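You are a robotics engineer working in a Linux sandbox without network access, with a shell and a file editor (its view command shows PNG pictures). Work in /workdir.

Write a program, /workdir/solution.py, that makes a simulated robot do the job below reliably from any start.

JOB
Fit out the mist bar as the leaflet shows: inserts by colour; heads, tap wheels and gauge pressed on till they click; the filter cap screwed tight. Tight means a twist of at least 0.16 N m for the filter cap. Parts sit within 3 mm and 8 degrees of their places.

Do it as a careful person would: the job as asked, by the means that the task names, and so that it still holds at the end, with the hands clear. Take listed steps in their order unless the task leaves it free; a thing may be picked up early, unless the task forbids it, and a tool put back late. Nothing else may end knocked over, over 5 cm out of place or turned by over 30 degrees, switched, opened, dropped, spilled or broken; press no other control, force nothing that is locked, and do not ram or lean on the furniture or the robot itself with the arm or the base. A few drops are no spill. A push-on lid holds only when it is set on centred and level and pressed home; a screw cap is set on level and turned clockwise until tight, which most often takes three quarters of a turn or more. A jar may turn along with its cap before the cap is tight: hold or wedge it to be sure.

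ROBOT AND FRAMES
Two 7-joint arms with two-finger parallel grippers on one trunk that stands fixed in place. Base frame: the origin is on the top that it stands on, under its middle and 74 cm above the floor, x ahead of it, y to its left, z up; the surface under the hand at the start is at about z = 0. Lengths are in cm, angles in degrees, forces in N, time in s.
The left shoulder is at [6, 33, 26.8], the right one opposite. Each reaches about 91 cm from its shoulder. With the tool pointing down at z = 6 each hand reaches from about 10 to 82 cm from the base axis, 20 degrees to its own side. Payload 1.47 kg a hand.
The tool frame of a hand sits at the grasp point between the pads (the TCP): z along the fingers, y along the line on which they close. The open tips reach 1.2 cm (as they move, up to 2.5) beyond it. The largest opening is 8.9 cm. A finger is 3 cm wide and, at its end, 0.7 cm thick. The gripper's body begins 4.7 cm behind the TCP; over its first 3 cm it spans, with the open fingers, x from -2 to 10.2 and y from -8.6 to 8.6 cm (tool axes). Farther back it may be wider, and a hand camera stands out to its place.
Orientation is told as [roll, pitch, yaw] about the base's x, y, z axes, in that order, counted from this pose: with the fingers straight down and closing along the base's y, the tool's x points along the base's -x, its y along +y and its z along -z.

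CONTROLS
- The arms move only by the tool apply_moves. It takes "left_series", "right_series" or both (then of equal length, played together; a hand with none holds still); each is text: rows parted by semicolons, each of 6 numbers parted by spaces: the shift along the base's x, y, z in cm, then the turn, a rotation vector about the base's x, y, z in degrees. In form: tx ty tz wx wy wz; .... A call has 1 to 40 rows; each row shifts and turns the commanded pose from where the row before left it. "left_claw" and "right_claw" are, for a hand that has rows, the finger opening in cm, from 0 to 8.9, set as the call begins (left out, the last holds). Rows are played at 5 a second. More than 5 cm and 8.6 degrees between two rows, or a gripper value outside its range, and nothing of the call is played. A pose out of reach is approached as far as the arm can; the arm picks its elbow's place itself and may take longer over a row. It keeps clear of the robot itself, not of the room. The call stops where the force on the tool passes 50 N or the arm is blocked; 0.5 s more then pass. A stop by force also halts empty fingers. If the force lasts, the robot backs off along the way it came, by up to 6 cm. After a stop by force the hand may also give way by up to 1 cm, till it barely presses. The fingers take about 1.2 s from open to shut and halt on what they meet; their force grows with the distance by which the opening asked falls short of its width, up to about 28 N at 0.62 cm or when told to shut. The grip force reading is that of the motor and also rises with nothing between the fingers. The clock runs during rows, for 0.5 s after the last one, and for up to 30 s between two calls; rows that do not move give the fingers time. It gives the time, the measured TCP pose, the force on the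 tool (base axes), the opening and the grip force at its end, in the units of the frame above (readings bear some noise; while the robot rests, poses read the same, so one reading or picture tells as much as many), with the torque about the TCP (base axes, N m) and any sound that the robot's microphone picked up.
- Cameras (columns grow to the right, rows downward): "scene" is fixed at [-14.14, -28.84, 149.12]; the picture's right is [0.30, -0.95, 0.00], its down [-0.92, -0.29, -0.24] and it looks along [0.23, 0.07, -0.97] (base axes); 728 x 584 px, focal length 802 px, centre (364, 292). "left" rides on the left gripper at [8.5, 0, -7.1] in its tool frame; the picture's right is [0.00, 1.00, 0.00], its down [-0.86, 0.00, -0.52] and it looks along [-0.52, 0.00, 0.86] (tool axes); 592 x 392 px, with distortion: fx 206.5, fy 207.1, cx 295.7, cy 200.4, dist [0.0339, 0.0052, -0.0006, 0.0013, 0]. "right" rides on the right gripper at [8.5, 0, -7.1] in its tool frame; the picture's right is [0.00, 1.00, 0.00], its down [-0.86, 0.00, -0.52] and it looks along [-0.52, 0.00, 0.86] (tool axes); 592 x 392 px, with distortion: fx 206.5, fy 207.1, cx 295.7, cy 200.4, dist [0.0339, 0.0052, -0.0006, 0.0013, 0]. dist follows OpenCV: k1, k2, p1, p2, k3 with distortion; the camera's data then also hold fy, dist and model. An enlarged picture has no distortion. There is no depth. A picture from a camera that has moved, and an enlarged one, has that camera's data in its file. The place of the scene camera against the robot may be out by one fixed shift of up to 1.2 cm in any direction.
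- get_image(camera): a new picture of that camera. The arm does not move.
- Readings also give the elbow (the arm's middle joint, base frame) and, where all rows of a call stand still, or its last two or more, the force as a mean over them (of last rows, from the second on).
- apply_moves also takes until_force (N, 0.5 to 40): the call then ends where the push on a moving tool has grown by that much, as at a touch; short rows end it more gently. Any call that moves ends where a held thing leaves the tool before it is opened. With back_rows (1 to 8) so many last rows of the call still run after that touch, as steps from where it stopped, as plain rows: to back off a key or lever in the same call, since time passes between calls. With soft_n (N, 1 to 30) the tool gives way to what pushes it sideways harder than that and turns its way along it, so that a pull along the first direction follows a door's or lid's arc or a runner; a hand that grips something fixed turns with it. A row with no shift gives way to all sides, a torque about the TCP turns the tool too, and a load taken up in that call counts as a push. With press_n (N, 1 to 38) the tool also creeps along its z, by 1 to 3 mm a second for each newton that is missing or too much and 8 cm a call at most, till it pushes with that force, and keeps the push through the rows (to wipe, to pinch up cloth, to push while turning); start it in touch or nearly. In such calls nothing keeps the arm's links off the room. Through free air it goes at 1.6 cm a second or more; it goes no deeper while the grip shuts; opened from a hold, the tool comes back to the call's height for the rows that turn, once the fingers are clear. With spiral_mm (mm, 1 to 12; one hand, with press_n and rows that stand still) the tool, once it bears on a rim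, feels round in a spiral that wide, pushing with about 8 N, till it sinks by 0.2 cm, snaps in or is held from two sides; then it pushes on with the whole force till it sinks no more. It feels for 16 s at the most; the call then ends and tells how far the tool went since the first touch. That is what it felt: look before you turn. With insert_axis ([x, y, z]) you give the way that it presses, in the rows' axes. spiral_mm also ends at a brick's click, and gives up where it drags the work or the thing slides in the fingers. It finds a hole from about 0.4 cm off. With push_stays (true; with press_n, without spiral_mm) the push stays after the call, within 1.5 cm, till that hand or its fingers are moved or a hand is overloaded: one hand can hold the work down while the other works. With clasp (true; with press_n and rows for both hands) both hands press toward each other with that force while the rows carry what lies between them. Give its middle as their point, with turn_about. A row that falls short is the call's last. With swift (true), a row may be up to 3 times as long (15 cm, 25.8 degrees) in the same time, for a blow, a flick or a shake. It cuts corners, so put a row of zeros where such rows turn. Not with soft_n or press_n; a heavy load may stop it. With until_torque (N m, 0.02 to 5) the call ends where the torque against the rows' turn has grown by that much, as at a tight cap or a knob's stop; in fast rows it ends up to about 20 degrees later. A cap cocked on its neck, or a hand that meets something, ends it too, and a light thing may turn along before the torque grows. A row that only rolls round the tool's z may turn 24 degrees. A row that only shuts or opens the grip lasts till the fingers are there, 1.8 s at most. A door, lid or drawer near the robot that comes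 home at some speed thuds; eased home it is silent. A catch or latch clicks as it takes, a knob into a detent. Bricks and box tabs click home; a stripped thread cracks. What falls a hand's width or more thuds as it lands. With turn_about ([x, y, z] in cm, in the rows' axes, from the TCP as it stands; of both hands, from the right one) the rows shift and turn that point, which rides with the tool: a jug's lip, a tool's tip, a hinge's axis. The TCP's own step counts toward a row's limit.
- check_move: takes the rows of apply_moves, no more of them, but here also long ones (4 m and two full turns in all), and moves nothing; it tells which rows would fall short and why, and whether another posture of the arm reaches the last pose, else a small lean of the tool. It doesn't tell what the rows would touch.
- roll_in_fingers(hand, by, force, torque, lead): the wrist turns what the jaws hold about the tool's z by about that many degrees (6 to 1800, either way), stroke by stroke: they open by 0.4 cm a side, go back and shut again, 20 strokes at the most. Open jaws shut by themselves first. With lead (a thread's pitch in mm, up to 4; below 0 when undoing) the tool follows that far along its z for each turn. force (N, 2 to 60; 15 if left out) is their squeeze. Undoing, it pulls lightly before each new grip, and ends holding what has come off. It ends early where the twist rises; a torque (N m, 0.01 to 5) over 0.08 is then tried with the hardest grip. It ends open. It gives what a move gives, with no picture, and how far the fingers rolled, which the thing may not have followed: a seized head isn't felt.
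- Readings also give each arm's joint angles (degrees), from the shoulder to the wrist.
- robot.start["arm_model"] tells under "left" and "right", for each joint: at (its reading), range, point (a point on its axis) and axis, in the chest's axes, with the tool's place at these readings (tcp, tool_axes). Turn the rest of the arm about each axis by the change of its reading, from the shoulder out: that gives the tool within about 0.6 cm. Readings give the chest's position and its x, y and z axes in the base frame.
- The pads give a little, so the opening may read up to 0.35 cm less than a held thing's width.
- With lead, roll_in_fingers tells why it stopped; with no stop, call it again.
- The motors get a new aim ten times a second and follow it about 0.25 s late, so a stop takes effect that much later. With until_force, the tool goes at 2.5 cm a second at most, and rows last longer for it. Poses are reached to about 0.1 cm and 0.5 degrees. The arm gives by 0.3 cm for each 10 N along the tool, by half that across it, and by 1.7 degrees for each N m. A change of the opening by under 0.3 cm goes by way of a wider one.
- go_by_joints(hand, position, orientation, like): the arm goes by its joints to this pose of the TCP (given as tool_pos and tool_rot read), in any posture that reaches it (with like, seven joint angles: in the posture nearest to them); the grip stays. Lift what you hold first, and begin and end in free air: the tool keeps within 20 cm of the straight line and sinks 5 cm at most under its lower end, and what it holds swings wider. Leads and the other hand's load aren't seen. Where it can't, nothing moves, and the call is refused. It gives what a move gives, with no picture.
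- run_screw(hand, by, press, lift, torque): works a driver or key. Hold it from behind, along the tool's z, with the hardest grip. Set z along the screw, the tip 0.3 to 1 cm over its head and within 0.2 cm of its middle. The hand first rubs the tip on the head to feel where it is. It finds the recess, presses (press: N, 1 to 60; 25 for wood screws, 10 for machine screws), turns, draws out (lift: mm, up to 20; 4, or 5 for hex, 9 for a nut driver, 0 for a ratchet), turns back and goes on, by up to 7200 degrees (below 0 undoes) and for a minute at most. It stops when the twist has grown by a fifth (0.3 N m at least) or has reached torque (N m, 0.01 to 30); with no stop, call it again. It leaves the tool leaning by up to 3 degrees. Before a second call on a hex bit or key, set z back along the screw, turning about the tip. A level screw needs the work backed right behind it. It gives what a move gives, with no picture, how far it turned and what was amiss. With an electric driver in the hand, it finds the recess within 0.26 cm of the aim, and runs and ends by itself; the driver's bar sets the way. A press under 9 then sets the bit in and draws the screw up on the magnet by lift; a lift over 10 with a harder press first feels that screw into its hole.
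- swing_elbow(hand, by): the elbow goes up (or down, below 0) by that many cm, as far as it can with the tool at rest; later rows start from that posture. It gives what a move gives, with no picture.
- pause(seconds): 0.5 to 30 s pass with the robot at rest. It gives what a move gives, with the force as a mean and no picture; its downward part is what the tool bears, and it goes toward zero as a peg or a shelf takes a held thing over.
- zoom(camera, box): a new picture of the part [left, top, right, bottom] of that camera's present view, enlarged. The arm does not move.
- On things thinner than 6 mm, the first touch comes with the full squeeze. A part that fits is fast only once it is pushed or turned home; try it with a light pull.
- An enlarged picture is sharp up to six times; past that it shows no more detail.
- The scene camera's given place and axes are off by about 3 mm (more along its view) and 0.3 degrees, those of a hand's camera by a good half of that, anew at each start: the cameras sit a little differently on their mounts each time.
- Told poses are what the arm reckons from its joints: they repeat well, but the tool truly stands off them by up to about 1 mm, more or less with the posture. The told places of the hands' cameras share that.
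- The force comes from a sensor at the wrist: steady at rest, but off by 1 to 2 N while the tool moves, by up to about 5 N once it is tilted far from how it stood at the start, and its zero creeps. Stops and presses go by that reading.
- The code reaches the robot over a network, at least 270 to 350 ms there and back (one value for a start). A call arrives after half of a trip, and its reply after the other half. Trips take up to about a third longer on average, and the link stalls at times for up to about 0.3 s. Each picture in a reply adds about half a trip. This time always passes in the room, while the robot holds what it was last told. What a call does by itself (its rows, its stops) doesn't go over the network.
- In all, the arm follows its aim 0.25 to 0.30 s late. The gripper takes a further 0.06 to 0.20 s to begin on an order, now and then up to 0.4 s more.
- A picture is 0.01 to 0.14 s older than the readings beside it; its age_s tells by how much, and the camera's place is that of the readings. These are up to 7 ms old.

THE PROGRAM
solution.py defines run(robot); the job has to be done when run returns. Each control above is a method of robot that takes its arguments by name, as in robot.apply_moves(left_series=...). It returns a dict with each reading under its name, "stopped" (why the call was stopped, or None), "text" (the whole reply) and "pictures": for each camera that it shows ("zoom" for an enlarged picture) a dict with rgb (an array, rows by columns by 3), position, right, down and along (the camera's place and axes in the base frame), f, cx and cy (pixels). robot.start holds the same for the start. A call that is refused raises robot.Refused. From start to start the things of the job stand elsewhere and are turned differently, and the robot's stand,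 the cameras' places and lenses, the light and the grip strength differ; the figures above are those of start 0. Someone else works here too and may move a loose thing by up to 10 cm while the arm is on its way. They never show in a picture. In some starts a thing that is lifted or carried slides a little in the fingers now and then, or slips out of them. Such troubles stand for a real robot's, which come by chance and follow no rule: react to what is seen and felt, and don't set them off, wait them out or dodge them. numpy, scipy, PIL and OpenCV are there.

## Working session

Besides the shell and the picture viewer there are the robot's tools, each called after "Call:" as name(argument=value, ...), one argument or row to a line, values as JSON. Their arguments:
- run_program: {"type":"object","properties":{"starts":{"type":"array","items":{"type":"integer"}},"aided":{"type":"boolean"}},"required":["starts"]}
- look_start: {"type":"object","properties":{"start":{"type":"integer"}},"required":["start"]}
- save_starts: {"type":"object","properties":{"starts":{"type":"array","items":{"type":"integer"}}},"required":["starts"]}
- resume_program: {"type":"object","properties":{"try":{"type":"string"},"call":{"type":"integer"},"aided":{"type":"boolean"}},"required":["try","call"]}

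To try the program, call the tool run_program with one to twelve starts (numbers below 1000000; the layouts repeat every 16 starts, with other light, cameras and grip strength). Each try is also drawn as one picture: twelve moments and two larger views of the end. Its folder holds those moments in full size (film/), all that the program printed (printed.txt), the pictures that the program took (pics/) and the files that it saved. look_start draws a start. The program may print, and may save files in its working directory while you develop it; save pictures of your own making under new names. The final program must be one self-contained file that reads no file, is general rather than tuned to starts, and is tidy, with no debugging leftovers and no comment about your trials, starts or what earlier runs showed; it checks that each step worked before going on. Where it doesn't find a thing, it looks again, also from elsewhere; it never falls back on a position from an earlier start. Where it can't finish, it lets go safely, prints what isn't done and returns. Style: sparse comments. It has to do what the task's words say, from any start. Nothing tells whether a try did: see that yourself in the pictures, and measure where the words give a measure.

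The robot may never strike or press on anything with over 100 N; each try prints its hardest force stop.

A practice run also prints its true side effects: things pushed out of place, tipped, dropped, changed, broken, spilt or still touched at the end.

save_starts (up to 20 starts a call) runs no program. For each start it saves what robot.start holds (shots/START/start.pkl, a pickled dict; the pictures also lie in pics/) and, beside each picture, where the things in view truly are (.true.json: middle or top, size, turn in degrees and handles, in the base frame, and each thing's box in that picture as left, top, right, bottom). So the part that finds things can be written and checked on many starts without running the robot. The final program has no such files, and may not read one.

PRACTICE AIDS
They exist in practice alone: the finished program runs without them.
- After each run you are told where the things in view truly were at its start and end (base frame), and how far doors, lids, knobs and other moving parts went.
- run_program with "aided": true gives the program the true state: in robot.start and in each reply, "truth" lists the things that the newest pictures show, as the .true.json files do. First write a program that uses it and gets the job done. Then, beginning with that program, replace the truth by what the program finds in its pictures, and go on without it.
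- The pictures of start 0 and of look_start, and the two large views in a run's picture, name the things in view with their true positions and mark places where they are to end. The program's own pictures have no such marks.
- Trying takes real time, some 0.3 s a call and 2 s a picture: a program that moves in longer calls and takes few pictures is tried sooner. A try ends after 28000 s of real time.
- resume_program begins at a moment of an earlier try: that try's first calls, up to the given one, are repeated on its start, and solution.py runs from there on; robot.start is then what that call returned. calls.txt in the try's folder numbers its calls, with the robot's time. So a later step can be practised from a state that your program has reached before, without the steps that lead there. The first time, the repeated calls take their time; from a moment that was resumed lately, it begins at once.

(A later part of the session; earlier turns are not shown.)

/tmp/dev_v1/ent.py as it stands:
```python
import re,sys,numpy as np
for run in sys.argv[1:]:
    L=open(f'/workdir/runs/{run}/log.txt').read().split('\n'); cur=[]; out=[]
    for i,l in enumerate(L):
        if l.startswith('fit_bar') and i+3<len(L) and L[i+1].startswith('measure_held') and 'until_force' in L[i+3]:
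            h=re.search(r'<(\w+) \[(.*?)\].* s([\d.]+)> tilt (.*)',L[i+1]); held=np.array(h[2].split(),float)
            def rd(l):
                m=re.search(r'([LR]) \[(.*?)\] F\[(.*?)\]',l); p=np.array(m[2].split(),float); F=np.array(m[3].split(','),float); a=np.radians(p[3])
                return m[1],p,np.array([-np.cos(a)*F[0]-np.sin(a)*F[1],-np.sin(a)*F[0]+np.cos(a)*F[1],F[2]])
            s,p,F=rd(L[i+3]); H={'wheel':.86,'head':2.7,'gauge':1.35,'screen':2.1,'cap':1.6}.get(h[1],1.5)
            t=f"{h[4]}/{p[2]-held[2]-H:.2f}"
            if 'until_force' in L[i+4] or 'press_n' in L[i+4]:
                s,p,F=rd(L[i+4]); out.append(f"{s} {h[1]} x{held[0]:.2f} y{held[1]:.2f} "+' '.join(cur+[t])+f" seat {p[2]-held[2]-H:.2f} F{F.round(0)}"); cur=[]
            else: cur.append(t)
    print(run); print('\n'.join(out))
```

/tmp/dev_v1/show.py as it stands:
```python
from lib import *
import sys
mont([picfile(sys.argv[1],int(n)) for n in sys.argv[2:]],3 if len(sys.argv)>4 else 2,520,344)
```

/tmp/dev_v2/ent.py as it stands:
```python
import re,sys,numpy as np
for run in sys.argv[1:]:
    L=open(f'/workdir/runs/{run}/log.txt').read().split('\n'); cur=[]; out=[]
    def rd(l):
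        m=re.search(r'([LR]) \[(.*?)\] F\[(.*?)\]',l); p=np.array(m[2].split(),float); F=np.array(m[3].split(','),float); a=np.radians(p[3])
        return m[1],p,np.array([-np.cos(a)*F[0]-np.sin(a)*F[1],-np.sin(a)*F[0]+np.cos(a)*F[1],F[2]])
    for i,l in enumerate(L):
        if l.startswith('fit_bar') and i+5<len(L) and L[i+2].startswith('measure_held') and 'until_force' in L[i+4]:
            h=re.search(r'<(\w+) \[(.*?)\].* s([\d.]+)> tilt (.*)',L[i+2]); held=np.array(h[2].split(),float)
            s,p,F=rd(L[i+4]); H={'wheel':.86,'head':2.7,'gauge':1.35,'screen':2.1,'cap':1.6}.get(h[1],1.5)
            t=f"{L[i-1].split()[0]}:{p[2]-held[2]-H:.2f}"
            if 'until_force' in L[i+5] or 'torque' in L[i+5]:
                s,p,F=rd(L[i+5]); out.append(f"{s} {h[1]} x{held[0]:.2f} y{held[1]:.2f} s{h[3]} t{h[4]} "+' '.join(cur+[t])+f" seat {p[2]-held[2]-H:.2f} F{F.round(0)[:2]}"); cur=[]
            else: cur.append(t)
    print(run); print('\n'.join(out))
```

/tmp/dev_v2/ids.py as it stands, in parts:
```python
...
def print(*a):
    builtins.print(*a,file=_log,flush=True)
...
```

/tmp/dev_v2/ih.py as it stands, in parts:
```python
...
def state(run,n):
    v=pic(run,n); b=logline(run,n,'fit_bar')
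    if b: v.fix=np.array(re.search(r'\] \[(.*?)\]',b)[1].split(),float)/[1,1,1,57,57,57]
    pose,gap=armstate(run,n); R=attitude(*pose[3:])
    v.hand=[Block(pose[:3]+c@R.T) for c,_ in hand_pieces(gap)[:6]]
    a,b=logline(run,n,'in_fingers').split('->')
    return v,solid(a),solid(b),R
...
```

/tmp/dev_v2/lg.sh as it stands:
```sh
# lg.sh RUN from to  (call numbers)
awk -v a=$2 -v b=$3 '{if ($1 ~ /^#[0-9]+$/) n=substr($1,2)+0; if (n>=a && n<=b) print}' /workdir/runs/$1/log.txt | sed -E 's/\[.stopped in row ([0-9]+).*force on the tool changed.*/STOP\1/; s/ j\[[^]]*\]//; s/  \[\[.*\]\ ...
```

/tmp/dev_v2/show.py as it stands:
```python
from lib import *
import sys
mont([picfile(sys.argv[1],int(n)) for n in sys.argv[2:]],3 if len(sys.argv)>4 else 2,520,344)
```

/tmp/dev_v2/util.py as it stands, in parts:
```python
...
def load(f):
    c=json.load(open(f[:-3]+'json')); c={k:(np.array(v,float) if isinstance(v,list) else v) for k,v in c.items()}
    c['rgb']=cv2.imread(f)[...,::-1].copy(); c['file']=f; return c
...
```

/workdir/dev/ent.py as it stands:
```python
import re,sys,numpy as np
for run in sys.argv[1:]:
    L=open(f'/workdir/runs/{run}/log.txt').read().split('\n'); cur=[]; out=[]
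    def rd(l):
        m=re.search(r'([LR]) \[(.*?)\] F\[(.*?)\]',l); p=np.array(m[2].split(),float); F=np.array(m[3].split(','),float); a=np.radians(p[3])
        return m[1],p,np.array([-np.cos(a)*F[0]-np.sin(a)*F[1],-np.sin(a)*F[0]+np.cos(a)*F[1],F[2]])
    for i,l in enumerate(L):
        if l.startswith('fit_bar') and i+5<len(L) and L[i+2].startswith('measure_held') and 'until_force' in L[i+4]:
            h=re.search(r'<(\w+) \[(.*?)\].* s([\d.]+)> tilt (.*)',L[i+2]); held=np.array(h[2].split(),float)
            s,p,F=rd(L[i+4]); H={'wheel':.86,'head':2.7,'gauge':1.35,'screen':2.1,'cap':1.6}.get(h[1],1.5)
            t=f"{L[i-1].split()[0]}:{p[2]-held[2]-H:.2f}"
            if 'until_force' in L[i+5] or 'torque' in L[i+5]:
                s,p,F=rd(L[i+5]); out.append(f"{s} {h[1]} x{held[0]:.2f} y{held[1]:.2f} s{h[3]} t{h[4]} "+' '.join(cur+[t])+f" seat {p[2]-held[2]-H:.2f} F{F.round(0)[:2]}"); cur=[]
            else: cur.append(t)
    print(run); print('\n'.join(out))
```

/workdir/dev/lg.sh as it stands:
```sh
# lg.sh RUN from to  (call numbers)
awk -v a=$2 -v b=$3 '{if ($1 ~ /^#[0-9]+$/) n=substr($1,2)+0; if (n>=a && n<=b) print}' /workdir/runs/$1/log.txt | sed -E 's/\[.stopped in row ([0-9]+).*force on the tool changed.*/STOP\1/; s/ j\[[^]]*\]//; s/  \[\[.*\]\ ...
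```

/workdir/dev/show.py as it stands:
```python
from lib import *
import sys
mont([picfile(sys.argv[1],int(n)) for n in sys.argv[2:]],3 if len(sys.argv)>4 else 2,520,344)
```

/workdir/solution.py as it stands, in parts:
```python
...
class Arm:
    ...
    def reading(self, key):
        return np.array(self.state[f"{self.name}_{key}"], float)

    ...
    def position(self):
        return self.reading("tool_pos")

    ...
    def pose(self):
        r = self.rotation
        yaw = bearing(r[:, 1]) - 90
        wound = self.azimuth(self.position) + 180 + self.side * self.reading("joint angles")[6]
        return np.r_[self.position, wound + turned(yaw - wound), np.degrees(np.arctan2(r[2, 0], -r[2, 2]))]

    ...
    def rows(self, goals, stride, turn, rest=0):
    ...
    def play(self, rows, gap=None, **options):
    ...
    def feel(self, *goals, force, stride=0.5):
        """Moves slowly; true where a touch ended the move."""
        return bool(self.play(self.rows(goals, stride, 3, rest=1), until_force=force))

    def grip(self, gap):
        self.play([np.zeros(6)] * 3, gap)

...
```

```bash
cd /workdir/dev && ls ../runs/013_start2 ../runs/013_start2/film; ls ../runs/013_start2/pics | head -8; python3 - <<'E'
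import json,glob
for f in glob.glob('/workdir/shots/0/pics/*scene*.true.json'):
    d=json.load(open(f)); print(d.keys())
    for t in d['things']:
        if 'bar' in t['name'] or 'board' in t['name']: print(t)
    print([t['name'] for t in d['things']])
E
grep -h '^fit_bar' ../runs/013_start2/log.txt | cut -c1-60 | awk 'NR%3==0'; python3 ent.py 013_start1 013_start2 013_start3| cut -c1-170
```

```text
../runs/013_start2:
calls.txt
film
film.png
log.txt
pics
printed.txt
solution.py

../runs/013_start2/film:
00_0s.png
01_38s.png
02_69s.png
03_107s.png
04_156s.png
05_219s.png
06_280s.png
07_390s.png
08_539s.png
09_708s.png
10_787s.png
11_960s.png
000_left.json
000_left.png
000_right.json
000_right.png
000_scene.json
000_scene.png
006_zoom.json
006_zoom.png
dict_keys(['time_s', 'things'])
{'name': 'mist bar', 'centre': [38.8, -9.2, 2.8], 'size': [36.0, 10.8, 5.6], 'yaw': -97.0, 'tilt': 0, 'foot_top_z': [0.0, 5.6], 'box': [259, 142, 403, 233]}
['mist bar', 'red flow insert', 'blue flow insert', 'blue flow insert', 'red flow insert', 'filter screen', 'mist head', 'tap wheel', 'mist head', 'tap wheel', 'mist head', 'tap wheel', 'mist head', 'tap wheel', 'mist head', 'tap wheel']
fit_bar [<bar [44.21 2.89] -0.46> 0.86] [-0.10 0.18 0.07 0.2
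fit_bar [<bar [44.22 2.87] -0.49> 0.87] [-0.10 0.19 0.06 0.2
fit_bar [<bar [44.21 2.86] -0.49> 0.86] [-0.10 0.18 0.07 0.2
fit_bar [<bar [44.26 2.88] -0.53> 0.78] [-0.09 0.16 0.10 0.2
fit_bar [<bar [44.33 3.10] -0.73> 0.93] [-0.13 -0.24 0.19 0.
fit_bar [<bar [44.32 3.11] -0.75> 0.93] [-0.13 -0.25 0.20 0.
fit_bar [<bar [44.39 3.18] -0.06> 0.81] [-0.13 -0.23 0.18 0.
fit_bar [<bar [44.25 2.86] -0.63> 0.84] [-0.09 0.13 0.16 0.1
fit_bar [<bar [44.29 3.09] -0.84> 0.87] [-0.13 -0.24 0.19 0.
fit_bar [<bar [44.21 2.95] -0.70> 0.83] [-0.10 0.17 0.10 0.1
013_start1
L wheel x-0.01 y0.03 s0.95 t0.0 #41:3.25 seat 2.86 F[-3.  5.]
L wheel x-0.05 y0.04 s0.96 t0.0 #53:3.31 seat 2.97 F[ 1. -0.]
L wheel x-0.09 y0.04 s0.93 t0.0 #79:3.23 seat 2.90 F[-4.  4.]
L wheel x0.06 y0.02 s0.98 t0.0 #92:3.28 seat 2.91 F[-1.  3.]
L wheel x0.00 y0.06 s0.86 t0.0 #106:3.34 seat 2.79 F[-3.  4.]
R red x-0.03 y0.16 s0.55 t0.0 #119:3.71 seat 3.01 F[ 1. -0.]
R blue x-0.00 y0.17 s0.68 t-0.0 #134:3.68 seat 3.00 F[ 0. -0.]
R yellow x0.07 y0.15 s0.71 t-0.0 #168:3.63 seat 3.02 F[0. 0.]
R red x-0.11 y0.10 s0.58 t0.0 #329:3.66 seat 3.11 F[ 0. -0.]
L head x-0.09 y0.04 s0.98 t0.0 #345:3.74 seat 2.95 F[-0. -0.]
L head x-0.15 y0.01 s0.96 t0.0 #358:3.73 seat 2.91 F[-0.  0.]
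R head x-0.25 y0.10 s0.74 t0.1 #371:4.41 #375:4.24 #379:4.40 #383:3.81 seat 2.81 F[-1. -4.]
R head x-0.00 y0.11 s0.67 t0.0 #395:3.81 seat 2.96 F[-7. -5.]
R head x-0.17 y0.13 s0.78 t0.0 #407:3.70 seat 3.03 F[-6. -6.]
L gauge x-0.05 y0.01 s0.93 t1.4 #420:3.39 seat 3.03 F[ 0. -1.]
L screen x-0.00 y0.02 s0.65 t-0.0 #433:5.61 #437:5.15 #441:5.22 #445:5.10 #449:5.30 #464:5.73 #468:4.73 seat 2.91 F[ 0. -0.]
L cap x0.05 y0.06 s0.92 t0.0 #497:5.19 seat 4.78 F[-0. -0.]
013_start2
R wheel x0.02 y0.05 s0.87 t0.0 #59:3.74 #63:3.74 #67:3.80 #71:3.84 #75:3.97 #90:3.34 seat 2.99 F[ 1. -1.]
L wheel x0.01 y0.06 s0.87 t0.0 #103:3.33 seat 3.00 F[ 0. -1.]
L wheel x0.03 y0.04 s0.80 t0.0 #115:3.33 seat 2.99 F[-1.  2.]
L wheel x0.10 y0.07 s0.87 t0.0 #139:3.26 seat 2.99 F[0. 0.]
L wheel x0.07 y0.07 s0.88 t0.0 #151:3.76 #155:3.33 seat 2.92 F[ 1. -0.]
R red x-0.05 y0.07 s0.65 t0.0 #207:3.64 seat 2.96 F[ 1. -1.]
R blue x0.05 y0.08 s0.73 t-0.0 #222:3.68 seat 3.04 F[ 0. -0.]
R yellow x0.02 y0.09 s0.85 t-0.0 #237:3.56 seat 3.00 F[ 0. -1.]
R blue x-0.03 y0.11 s0.72 t-0.0 #253:3.67 seat 3.04 F[ 0. -0.]
R red x-0.01 y0.04 s0.82 t-0.0 #269:3.62 seat 2.98 F[ 0. -0.]
R head x-0.08 y0.08 s0.87 t0.0 #284:3.84 seat 2.81 F[-5. -7.]
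R head x-0.15 y0.10 s0.98 t0.0 #296:3.76 seat 2.84 F[-5. -7.]
L head x-0.19 y0.05 s0.96 t0.0 #309:4.35 #313:3.82 seat 2.88 F[-4.  7.]
R head x0.02 y0.08 s0.79 t0.0 #326:3.80 seat 3.06 F[-1. -1.]
R head x-0.09 y0.13 s0.82 t0.0 #350:3.89 seat 2.96 F[-6. -5.]
L gauge x-0.00 y0.05 s0.96 t1.4 #363:3.28 seat 3.03 F[-0.  1.]
L screen x0.36 y0.06 s0.55 t5.2 #398:5.74 #402:6.10 #406:4.64 seat 3.55 F[ 1. -1.]
L cap x-0.11 y0.05 s0.97 t0.0 #422:5.16 seat 4.69 F[-1. -0.]
013_start3
L wheel x-0.10 y-0.06 s0.90 t0.0 #42:3.29 seat 2.87 F[-6.  4.]
R wheel x-0.05 y-0.10 s0.54 t0.0 #54:3.79 #58:3.71 #62:3.79 #66:3.81 #70:3.90 #85:3.32 seat 2.91 F[-0. -0.]
L wheel x-0.14 y-0.03 s0.90 t0.0 #121:3.31 seat 2.99 F[-5.  0.]
L wheel x-0.18 y-0.07 s0.95 t0.0 #134:3.22 seat 2.98 F[-5.  2.]
L wheel x-0.13 y-0.06 s0.95 t0.0 #147:3.31 seat 2.90 F[-4.  3.]
R red x-0.02 y-0.05 s0.83 t0.0 #160:3.61 seat 3.00 F[ 1. -0.]
R blue x0.07 y-0.04 s0.72 t0.0 #176:3.70 seat 3.00 F[-0. -0.]
R yellow x0.02 y-0.03 s0.87 t-0.0 #219:4.34 #223:3.75 seat 2.97 F[1. 1.]
R blue x-0.00 y-0.08 s0.68 t-0.0 #257:3.64 seat 3.00 F[-0. -0.]
R red x-0.00 y-0.07 s0.84 t-0.0 #274:3.61 seat 3.01 F[0. 1.]
R head x-0.05 y-0.05 s0.94 t0.0 #289:3.70 seat 2.83 F[-5. -7.]
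L head x-0.06 y-0.10 s0.94 t2.7 #302:4.35 #306:3.86 seat 2.89 F[-4.  3.]
L head x-0.06 y-0.04 s0.95 t0.0 #319:3.82 seat 2.83 F[-6.  2.]
R head x0.02 y-0.06 s0.83 t5.4 #332:4.36 #336:3.92 seat 2.95 F[1. 0.]
R head x-0.07 y-0.04 s0.75 t0.0 #380:3.87 seat 2.86 F[-5. -4.]
L gauge x-0.19 y-0.04 s0.93 t1.5 #393:3.79 #397:3.32 seat 2.99 F[-1.  4.]
L screen x0.09 y-0.09 s0.56 t-0.0 #410:5.67 #414:4.74 seat 3.08 F[ 1. -0.]
L cap x-0.13 y-0.05 s0.99 t-0.0 #430:5.22 seat 4.64 F[-1. -1.]
```

```bash
cd /workdir/dev && cat > e9.py <<'E'

def run(robot):
    class A(Arm):
        def __init__(s, robot, name):
            s.robot, s.name, s.state = robot, name, robot.start
            s.side = 1 if name == "left" else -1
            s.base = np.array([6, 33.0 * s.side, 0]); s.heard = []; s.held = None
    arm = A(robot, "left")
    def show(t): print(t, arm.state["clock"], arm.pose.round(2), arm.reading("ft_force"), arm.reading("moment"), arm.gap, arm.heard, [l[:300] for l in arm.state["text"].split("\n") if l and not l.startswith(("left", "right", "chest", "clock"))])
    show("start"); print(list(robot.start.keys()))
    p = np.array([39.82 + 0.3, -5.966 + 0.15, 0, 89.5, 0])
    arm.play(arm.rows([p + [0, 0, 7.5, 0, 0]], 1, 3, rest=2))
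    arm.feel(p + [0, 0, 6.35, 0, 0], force=7, stride=0.3)
    show("blocked")
    arm.play([np.zeros(6)] * 3, press_n=12, spiral_mm=4); show("spiral")
    arm.feel(np.r_[arm.position[:2], 5.3, arm.pose[3:]], force=17, stride=0.25); show("push")
    arm.grip(3.4); show("open")
E
cat p[1-7]_*.py e9.py > ../solution.py; head -3 ../runs/014_start2/calls.txt; sed -n 56,64p ../runs/014_start2/calls.txt | cut -c1-200;  sed -n 56,62p ../runs/013_start2/calls.txt | cut -c1-200
```

```text
1 1.2 s apply_moves
2 2.6 s apply_moves
3 6.1 s apply_moves
56 104.8 s apply_moves
57 106.9 s apply_moves
58 110.0 s apply_moves
59 110.3 s zoom
60 112.0 s apply_moves
61 113.5 s apply_moves
62 116.2 s apply_moves
63 117.8 s apply_moves
64 120.5 s apply_moves
56 104.8 s apply_moves
57 106.9 s apply_moves
58 110.0 s apply_moves
59 110.3 s zoom
60 112.0 s apply_moves
61 114.1 s apply_moves
62 116.2 s apply_moves
```

Call:
resume_program(
  try="013_start2",
  call=60,
)

```text
start 2: the program ran to its end; ended at 124 s after 5 calls; force stops 0; side effects: none; picture: runs/015_start2/film.png
truly, at the start (base frame, cm): mist bar middle [42.8, 8.2, 2.8], turned -91.0 degrees; blue flow insert middle [29.3, -18.8, 2.4], turned 160.0 degrees; blue flow insert middle [24.1, -30.5, 2.4], turned 66.0 degrees; red flow insert middle [33.1, -21.5, 2.4], turned -90.0 degrees; filter screen middle [17.6, 34.9, 2.1], turned -133.0 degrees; mist head middle [46.4, -20.5, 3.6], turned 152.0 degrees; tap wheel middle [22.4, 26.6, 0.9], turned 35.0 degrees; mist head middle [36.6, -28.7, 3.6], turned 32.0 degrees; tap wheel middle [37.1, 47.6, 1.8], turned -78.0 degrees; tap wheel middle [36.5, 40.1, 1.8], turned -158.0 degrees; mist head middle [21.6, 2.2, 2.7], turned -135.0 degrees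; tap wheel middle [29.5, 57.7, 0.9], turned 163.0 degrees; mist head middle [33.1, -12.6, 3.6], turned 159.0 degrees; tap wheel middle [17.2, 46.3, 0.9], turned -117.0 degrees; filter cap middle [28.6, 14.7, 1.6], turned 55.0 degrees; pressure gauge middle [30.7, 6.6, 1.4], turned 30.0 degrees
truly, at the end (base frame, cm): mist bar middle [42.8, 8.2, 2.8], turned -91.0 degrees; red flow insert middle [7.3, -11.4, 1.5], turned 128.0 degrees; blue flow insert middle [29.3, -18.8, 2.4], turned 160.0 degrees; yellow flow insert middle [17.5, -8.2, 1.5], turned 18.0 degrees; blue flow insert middle [24.1, -30.5, 2.4], turned 66.0 degrees; red flow insert middle [33.1, -21.5, 2.4], turned -90.0 degrees; filter screen middle [17.6, 34.9, 2.1], turned -133.0 degrees; mist head middle [46.4, -20.5, 3.6], turned 152.0 degrees; tap wheel middle [39.7, -5.8, 3.9], turned 20.0 degrees; mist head middle [36.6, -28.7, 3.6], turned 32.0 degrees; tap wheel middle [37.1, 47.6, 1.8], turned -78.0 degrees; mist head middle [18.6, -28.6, 2.7], turned -87.0 degrees; tap wheel middle [36.5, 40.1, 1.8], turned -158.0 degrees; mist head middle [21.6, 2.2, 2.7], turned -135.0 degrees; tap wheel middle [29.5, 57.7, 0.9], turned 163.0 degrees; mist head middle [33.1, -12.6, 3.6], turned 159.0 degrees
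start 112.0 [39.83 -6.03  7.72 89.3   0.2 ] [ 0.   0.2 -0.3] [-0.05 -0.01  0.02] 2.38 [] []
['stopped', 'text', 'clock', 'left_tool_pos', 'left_tool_rot', 'left_ft_force', 'left_moment', 'left_finger_gap', 'left_grasp_force', 'left_joint angles', 'left_elbow', 'right_tool_pos', 'right_tool_rot', 'right_ft_force', 'right_moment', 'right_finger_gap', 'right_grasp_force', 'right_joint angles', 'right_elbow', "left joints allow a turn about the tool's z of", 'chest position', 'chest axes', 'pictures', 'arm_model']
blocked 115.2 [40.26 -5.85  7.1  89.8  -0.3 ] [0.1 0.2 0.6] [0.01 0.03 0.01] 2.38 [] ["stopped in row 4 (left hand): the force on the tool changed by as much as was asked; the commanded pose now lies on the row's line, as far along as the tool got"]
spiral 120.2 [39.81 -5.98  6.   89.7   0.4 ] [-0.4 -0.5  1. ] [-0.05  0.    0.03] 2.38 ['heard: snap'] ['the left tool went since the first touch: [-0.41, -0.14, -1.05]', 'heard: snap', 'stopped in row 3 (left hand): it sank and bears again, or is held from two sides; the commanded pose is now the measured one']
push 122.1 [39.8  -5.99  5.99 89.7   0.3 ] [-0.5 -0.5  0.4] [ 0.01 -0.05  0.03] 2.38 ['heard: snap'] ["stopped in row 4 (left hand): the force on the tool changed by as much as was asked; the commanded pose now lies on the row's line, as far along as the tool got"]
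open 124.0 [39.8  -5.99  5.99 89.7   0.3 ] [-0.5 -0.2  0.1] [ 0.02 -0.07  0.01] 3.38 ['heard: snap'] []
```

```bash
cd /workdir/dev && for r in ../runs/01[123]_start*; do echo -n "$(basename $r) "; grep -h '^fit_bar' $r/log.txt | sed -E 's/.*> ([0-9.]+)\].*/\1/' | sort -n | head -4 | tr '\n' ' '; echo; done; W=170 sh lg.sh 013_start6 222 250
```

```text
011_start1 
011_start2 
011_start4 
011_start5 
012_start1 0.73 0.74 0.74 0.74 
012_start2 0.28 0.77 0.77 0.81 
012_start4 0.54 0.63 0.73 0.80 
013_start0 0.43 0.75 0.81 0.82 
013_start1 0.37 0.72 0.76 0.79 
013_start2 0.27 0.77 0.78 0.79 
013_start3 0.53 0.74 0.82 0.83 
013_start4 0.43 0.73 0.78 0.79 
013_start6 0.43 0.72 0.74 0.81 
  #222 442.8 R [24.76 -25.83 4.44 225.30 0.30] F[-0.2, 0.2, -0.1] g2.79 uf4 
  #223 444.9 R [24.76 -25.83 4.44 225.30 0.30] F[-0.3, -0.1, 0.1] g1.19 claw0.0 
pick  <yellow [24.64 -25.84 1.50] l0.0 h19 s1.00> <yellow y0.0> [] -> <right [24.65 -25.83 4.47 225.00 0.00] gap2.8 fin0 room1.19 held[0.00 0.00 2.97]>
  #224 447.6 R [41.51 -15.17 10.90 270.10 0.00] F[-0.2, 0.2, 0.0] g1.19  
  #225 pic
fit_bar [<bar [41.37 -15.21] -0.11> 0.89] [-0.02 -0.03 0.01 0.08 -0.03 0.14]
in_fingers <yellow [41.51 -15.26 7.96] l0.1 h0 s0.00> -> <yellow [41.37 -15.20 7.94] l0.1 h-2 s0.82>
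measure_held <yellow [-0.03 -0.14 2.96] l180.0 h-118 s0.82> tilt -0.0
  #226 449.9 R [41.52 -15.27 9.65 270.10 0.00] F[0.0, 0.3, 0.0] g1.19  
  #227 452.2 R [41.49 -15.18 8.02 270.10 0.00] F[-0.2, 0.2, 0.2] g1.19 uf3.5 
  #228 454.1 R [41.48 -15.18 7.46 270.10 -0.10] F[0.4, 0.5, 1.0] g1.19 uf3.5 STOP5
  #229 456.6 R [41.48 -15.18 7.46 270.10 -0.20] F[0.0, 0.3, 0.4] g2.07 claw2.0 
  #230 457.9 R [41.47 -15.18 10.67 270.10 0.10] F[-0.2, 0.3, 0.3] g2.07  
  #231 459.9 R [41.47 -15.17 10.66 270.10 0.00] F[-0.1, 0.1, 0.3] g0.00 claw0.0 
  #232 463.0 R [41.47 -15.19 8.42 270.10 0.00] F[0.1, 0.1, 0.7] g0.00 uf3 STOP11
press  R <yellow y0.0> 3 -> -0.02
fit  R <yellow y0.0> -> True
  #233 466.1 R [29.94 -53.99 31.96 224.90 -0.10] F[0.0, 0.0, 0.1] g0.00  
  #234 468.3 R [21.39 -46.18 17.12 210.10 -0.10] F[-0.2, -0.2, 0.2] g0.00  
  #235 pic
resting <blue [26.25 -43.33 1.98] l5.7 h34 s1.00>  -> <blue [26.41 -43.23 2.40] l0.0 h134 s0.80>
examine  R <blue [26.33 -43.26 2.36] l0.3 h105 s0.65> 210.00 False -> [<blue [26.41 -43.23 2.40] l0.0 h134 s0.80> []]
  #236 471.5 R [26.30 -43.25 7.88 210.00 0.20] F[-0.2, 0.2, 0.4] g2.79 claw2.8 
  #237 pic
resting <blue [26.26 -43.30 2.28] l5.8 h26 s0.87>  -> <blue [26.43 -43.21 2.40] l0.0 h-139 s0.90>
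  #238 475.0 R [26.46 -43.25 5.33 210.00 0.20] F[-0.1, 0.1, 0.0] g2.79 uf4 
  #239 477.2 R [26.46 -43.25 5.33 210.00 0.20] F[-0.4, 0.2, 0.3] g1.19 claw0.0 
pick  <blue [26.41 -43.23 2.40] l0.0 h134 s0.80> <blue y4.4> [] -> <right [26.43 -43.21 5.37 210.00 0.00] gap2.8 fin0 room4.82 held[0.00 0.00 2.97]>
  #240 480.7 R [41.57 -10.87 11.00 270.10 -0.10] F[-0.2, 0.1, -0.3] g1.19  
  #241 pic
fit_bar [<bar [41.38 -15.20] -0.10> 0.89] [-0.02 -0.03 0.01 0.06 -0.03 0.14]
in_fingers <blue [41.56 -10.89 8.07] l0.1 h45 s0.00> -> <blue [41.45 -10.82 8.03] l0.1 h46 s0.77>
measure_held <blue [0.06 -0.12 2.97] l180.0 h-119 s0.77> tilt -0.0
  #242 482.8 R [41.51 -10.80 9.48 270.10 -0.10] F[-0.1, 0.0, 0.3] g1.19  
  #243 485.0 R [41.53 -10.84 8.14 270.60 0.10] F[-0.3, 0.3, -0.3] g1.19 uf3.5 
  #244 486.8 R [41.53 -10.77 7.44 270.10 -0.20] F[0.0, -0.2, 0.7] g1.19 uf3.5 STOP5
  #245 488.9 R [41.53 -10.76 7.44 270.10 -0.20] F[-0.1, -0.1, 0.1] g2.07 claw2.0 
  #246 490.3 R [41.52 -10.82 10.64 270.10 0.00] F[-0.2, 0.2, 0.2] g2.07  
  #247 492.2 R [41.52 -10.83 10.63 270.10 0.00] F[-0.1, 0.0, 0.1] g0.00 claw0.0 
  #248 495.4 R [41.54 -10.70 8.45 270.10 0.00] F[-0.3, 0.2, 0.6] g0.00 uf3 STOP11
press  R <blue y4.4> 3 -> 0.01
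fit  R <blue y4.4> -> True
  #249 498.9 R [29.92 -54.00 31.94 224.90 0.20] F[0.4, 0.1, -0.1] g0.00  
  #250 501.6 R [39.12 -31.34 15.43 191.30 -0.30] F[0.0, 0.2, 0.2] g0.00  
```

```bash
cd /workdir/dev && for r in ../runs/013_start*; do grep -A2 -E '^fit_bar.*> 0\.[0-5][0-9]\]' $r/log.txt | grep -E '^(fit_bar|measure_held|survey)' | cut -c1-110; done; grep -h -B12 -A12 '^fit .*<cap' ../runs/013_start2/log.txt | cut -c1-330 | tail -16; python3 show.py 013_start2 420 396 >/dev/null
```

```text
fit_bar [<bar [39.59 -14.40] -6.90> 0.43] [-0.10 0.08 -0.01 -0.09 -0.03 -0.14]
measure_held <cap [0.07 0.14 2.09] l180.0 h-18 s0.87> tilt 0.0
fit_bar [<bar [40.58 14.10] 2.84> 0.37] [-0.02 0.13 -0.11 0.14 -0.08 0.14]
measure_held <cap [0.05 0.06 2.32] l180.0 h6 s0.92> tilt 0.0
fit_bar [<bar [44.20 2.90] -0.57> 0.27] [-0.10 0.15 0.13 0.16 0.12 -0.13]
measure_held <cap [-0.11 0.05 2.46] l180.0 h-74 s0.97> tilt 0.0
fit_bar [<bar [41.61 -0.14] 0.19> 0.53] [-0.01 -0.11 0.03 0.10 -0.01 0.00]
measure_held <cap [-0.13 -0.05 2.41] l180.0 h-96 s0.99> tilt -0.0
fit_bar [<bar [43.17 14.66] 4.34> 0.43] [0.11 0.06 0.27 0.16 0.18 -0.20]
measure_held <cap [-0.16 -0.04 2.30] l180.0 h21 s0.99> tilt 0.0
fit_bar [<bar [41.56 -15.24] 0.11> 0.43] [-0.04 -0.04 0.00 0.28 0.10 -0.25]
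measure_held <cap [-0.02 -0.05 2.39] l180.0 h-94 s0.94> tilt -0.0
in_fingers <cap [42.28 22.11 10.70] l0.2 h-1 s0.00>  [[-0.01 -1.00 -0.00] [-1.00 0.01 0.00] [-0.00 0.00 -1.00]] -> <cap [42.23 22.20 10.62] l0.2 h-1 s0.97>
measure_held <cap [-0.11 0.05 2.46] l180.0 h-74 s0.97> tilt 0.0
  #423 850.5 L [42.34 21.95 11.93 89.50 -0.00] F[0.0, -0.1, -0.6] g4.90 j[100, -45, -79, 140, -51]  
  #424 853.7 L [42.30 22.06 9.22 89.60 -0.20] F[0.5, 0.3, 0.0] g4.90 j[103, -43, -85, 142, -54] {'until_force': 3.5} ['stopped in row 11 (left hand): the force on the tool changed by as much as was asked; the commanded pose now l']
  #425 921.6 L [42.39 22.20 8.75 -40.41 -0.50] F[0.4, -0.5, -0.3] g7.27 j[100, -27, -85, 144, -39] {'hand': 'left', 'by': 1440, 'force': 30, 'torque': 0.24, 'lead': 2} ['fingers rolled: 1030.0', 'strokes: 7']
  #426 923.1 L [42.39 22.20 8.75 -40.41 -0.50] F[0.2, -0.4, -0.2] g6.95 j[100, -27, -85, 144, -39] {'left_claw': 7.0} 
  #427 924.6 L [42.30 22.05 8.08 -40.50 0.20] F[0.4, -0.4, -0.3] g6.95 j[103, -29, -88, 144, -43] {'until_force': 5} 
  #428 949.0 L [42.43 22.15 8.18 158.10 -0.20] F[0.0, -0.4, -0.3] g7.16 j[72, -3, -56, 146, -5] {'hand': 'left', 'by': 1440, 'force': 30, 'torque': 0.24, 'lead': 2} ['fingers rolled: 30.0', 'strokes: 2', 'stopped: the twist at the wrist rose to the torque asked for']
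  #429 950.3 L [42.46 22.17 12.46 158.10 -0.10] F[0.2, -0.5, -0.2] g7.16 j[69, -13, -52, 144, -14]  
  #430 952.8 L [42.46 22.16 12.44 158.10 -0.20] F[0.2, -0.4, 0.0] g0.00 j[69, -12, -52, 144, -14] {'left_claw': 0.0} 
  #431 955.8 L [42.40 22.13 10.29 158.10 0.00] F[-0.6, -0.3, 0.8] g0.00 j[70, -9, -54, 145, -10] {'until_force': 4} ['stopped in row 11 (left hand): the force on the tool changed by as much as was asked; the commanded pose now l']
press  L <cap y19.2> 4 -> 0.05
fit  L <cap y19.2> -> True
  #432 959.5 L [30.15 54.02 31.97 134.90 0.10] F[0.4, -0.2, 0.2] g0.00 j[34, -57, -46, 127, -37]  Traceback (most recent call last):
  File "/workdir/dev/show.py", line 3, in <module>
    mont([picfile(sys.argv[1],int(n)) for n in sys.argv[2:]],3 if len(sys.argv)>4 else 2,520,344)
          ~~~~~~~^^^^^^^^^^^^^^^^^^^^
  File "/workdir/dev/lib.py", line 10, in picfile
    return sorted(glob.glob(f'/workdir/runs/{run}/pics/*zoom.png'),key=lambda f:int(os.path.basename(f).split('_')[0]))[ns.index(n)]
                                                                                                                        ~~~~~~~~^^^
ValueError: 420 is not in list
```

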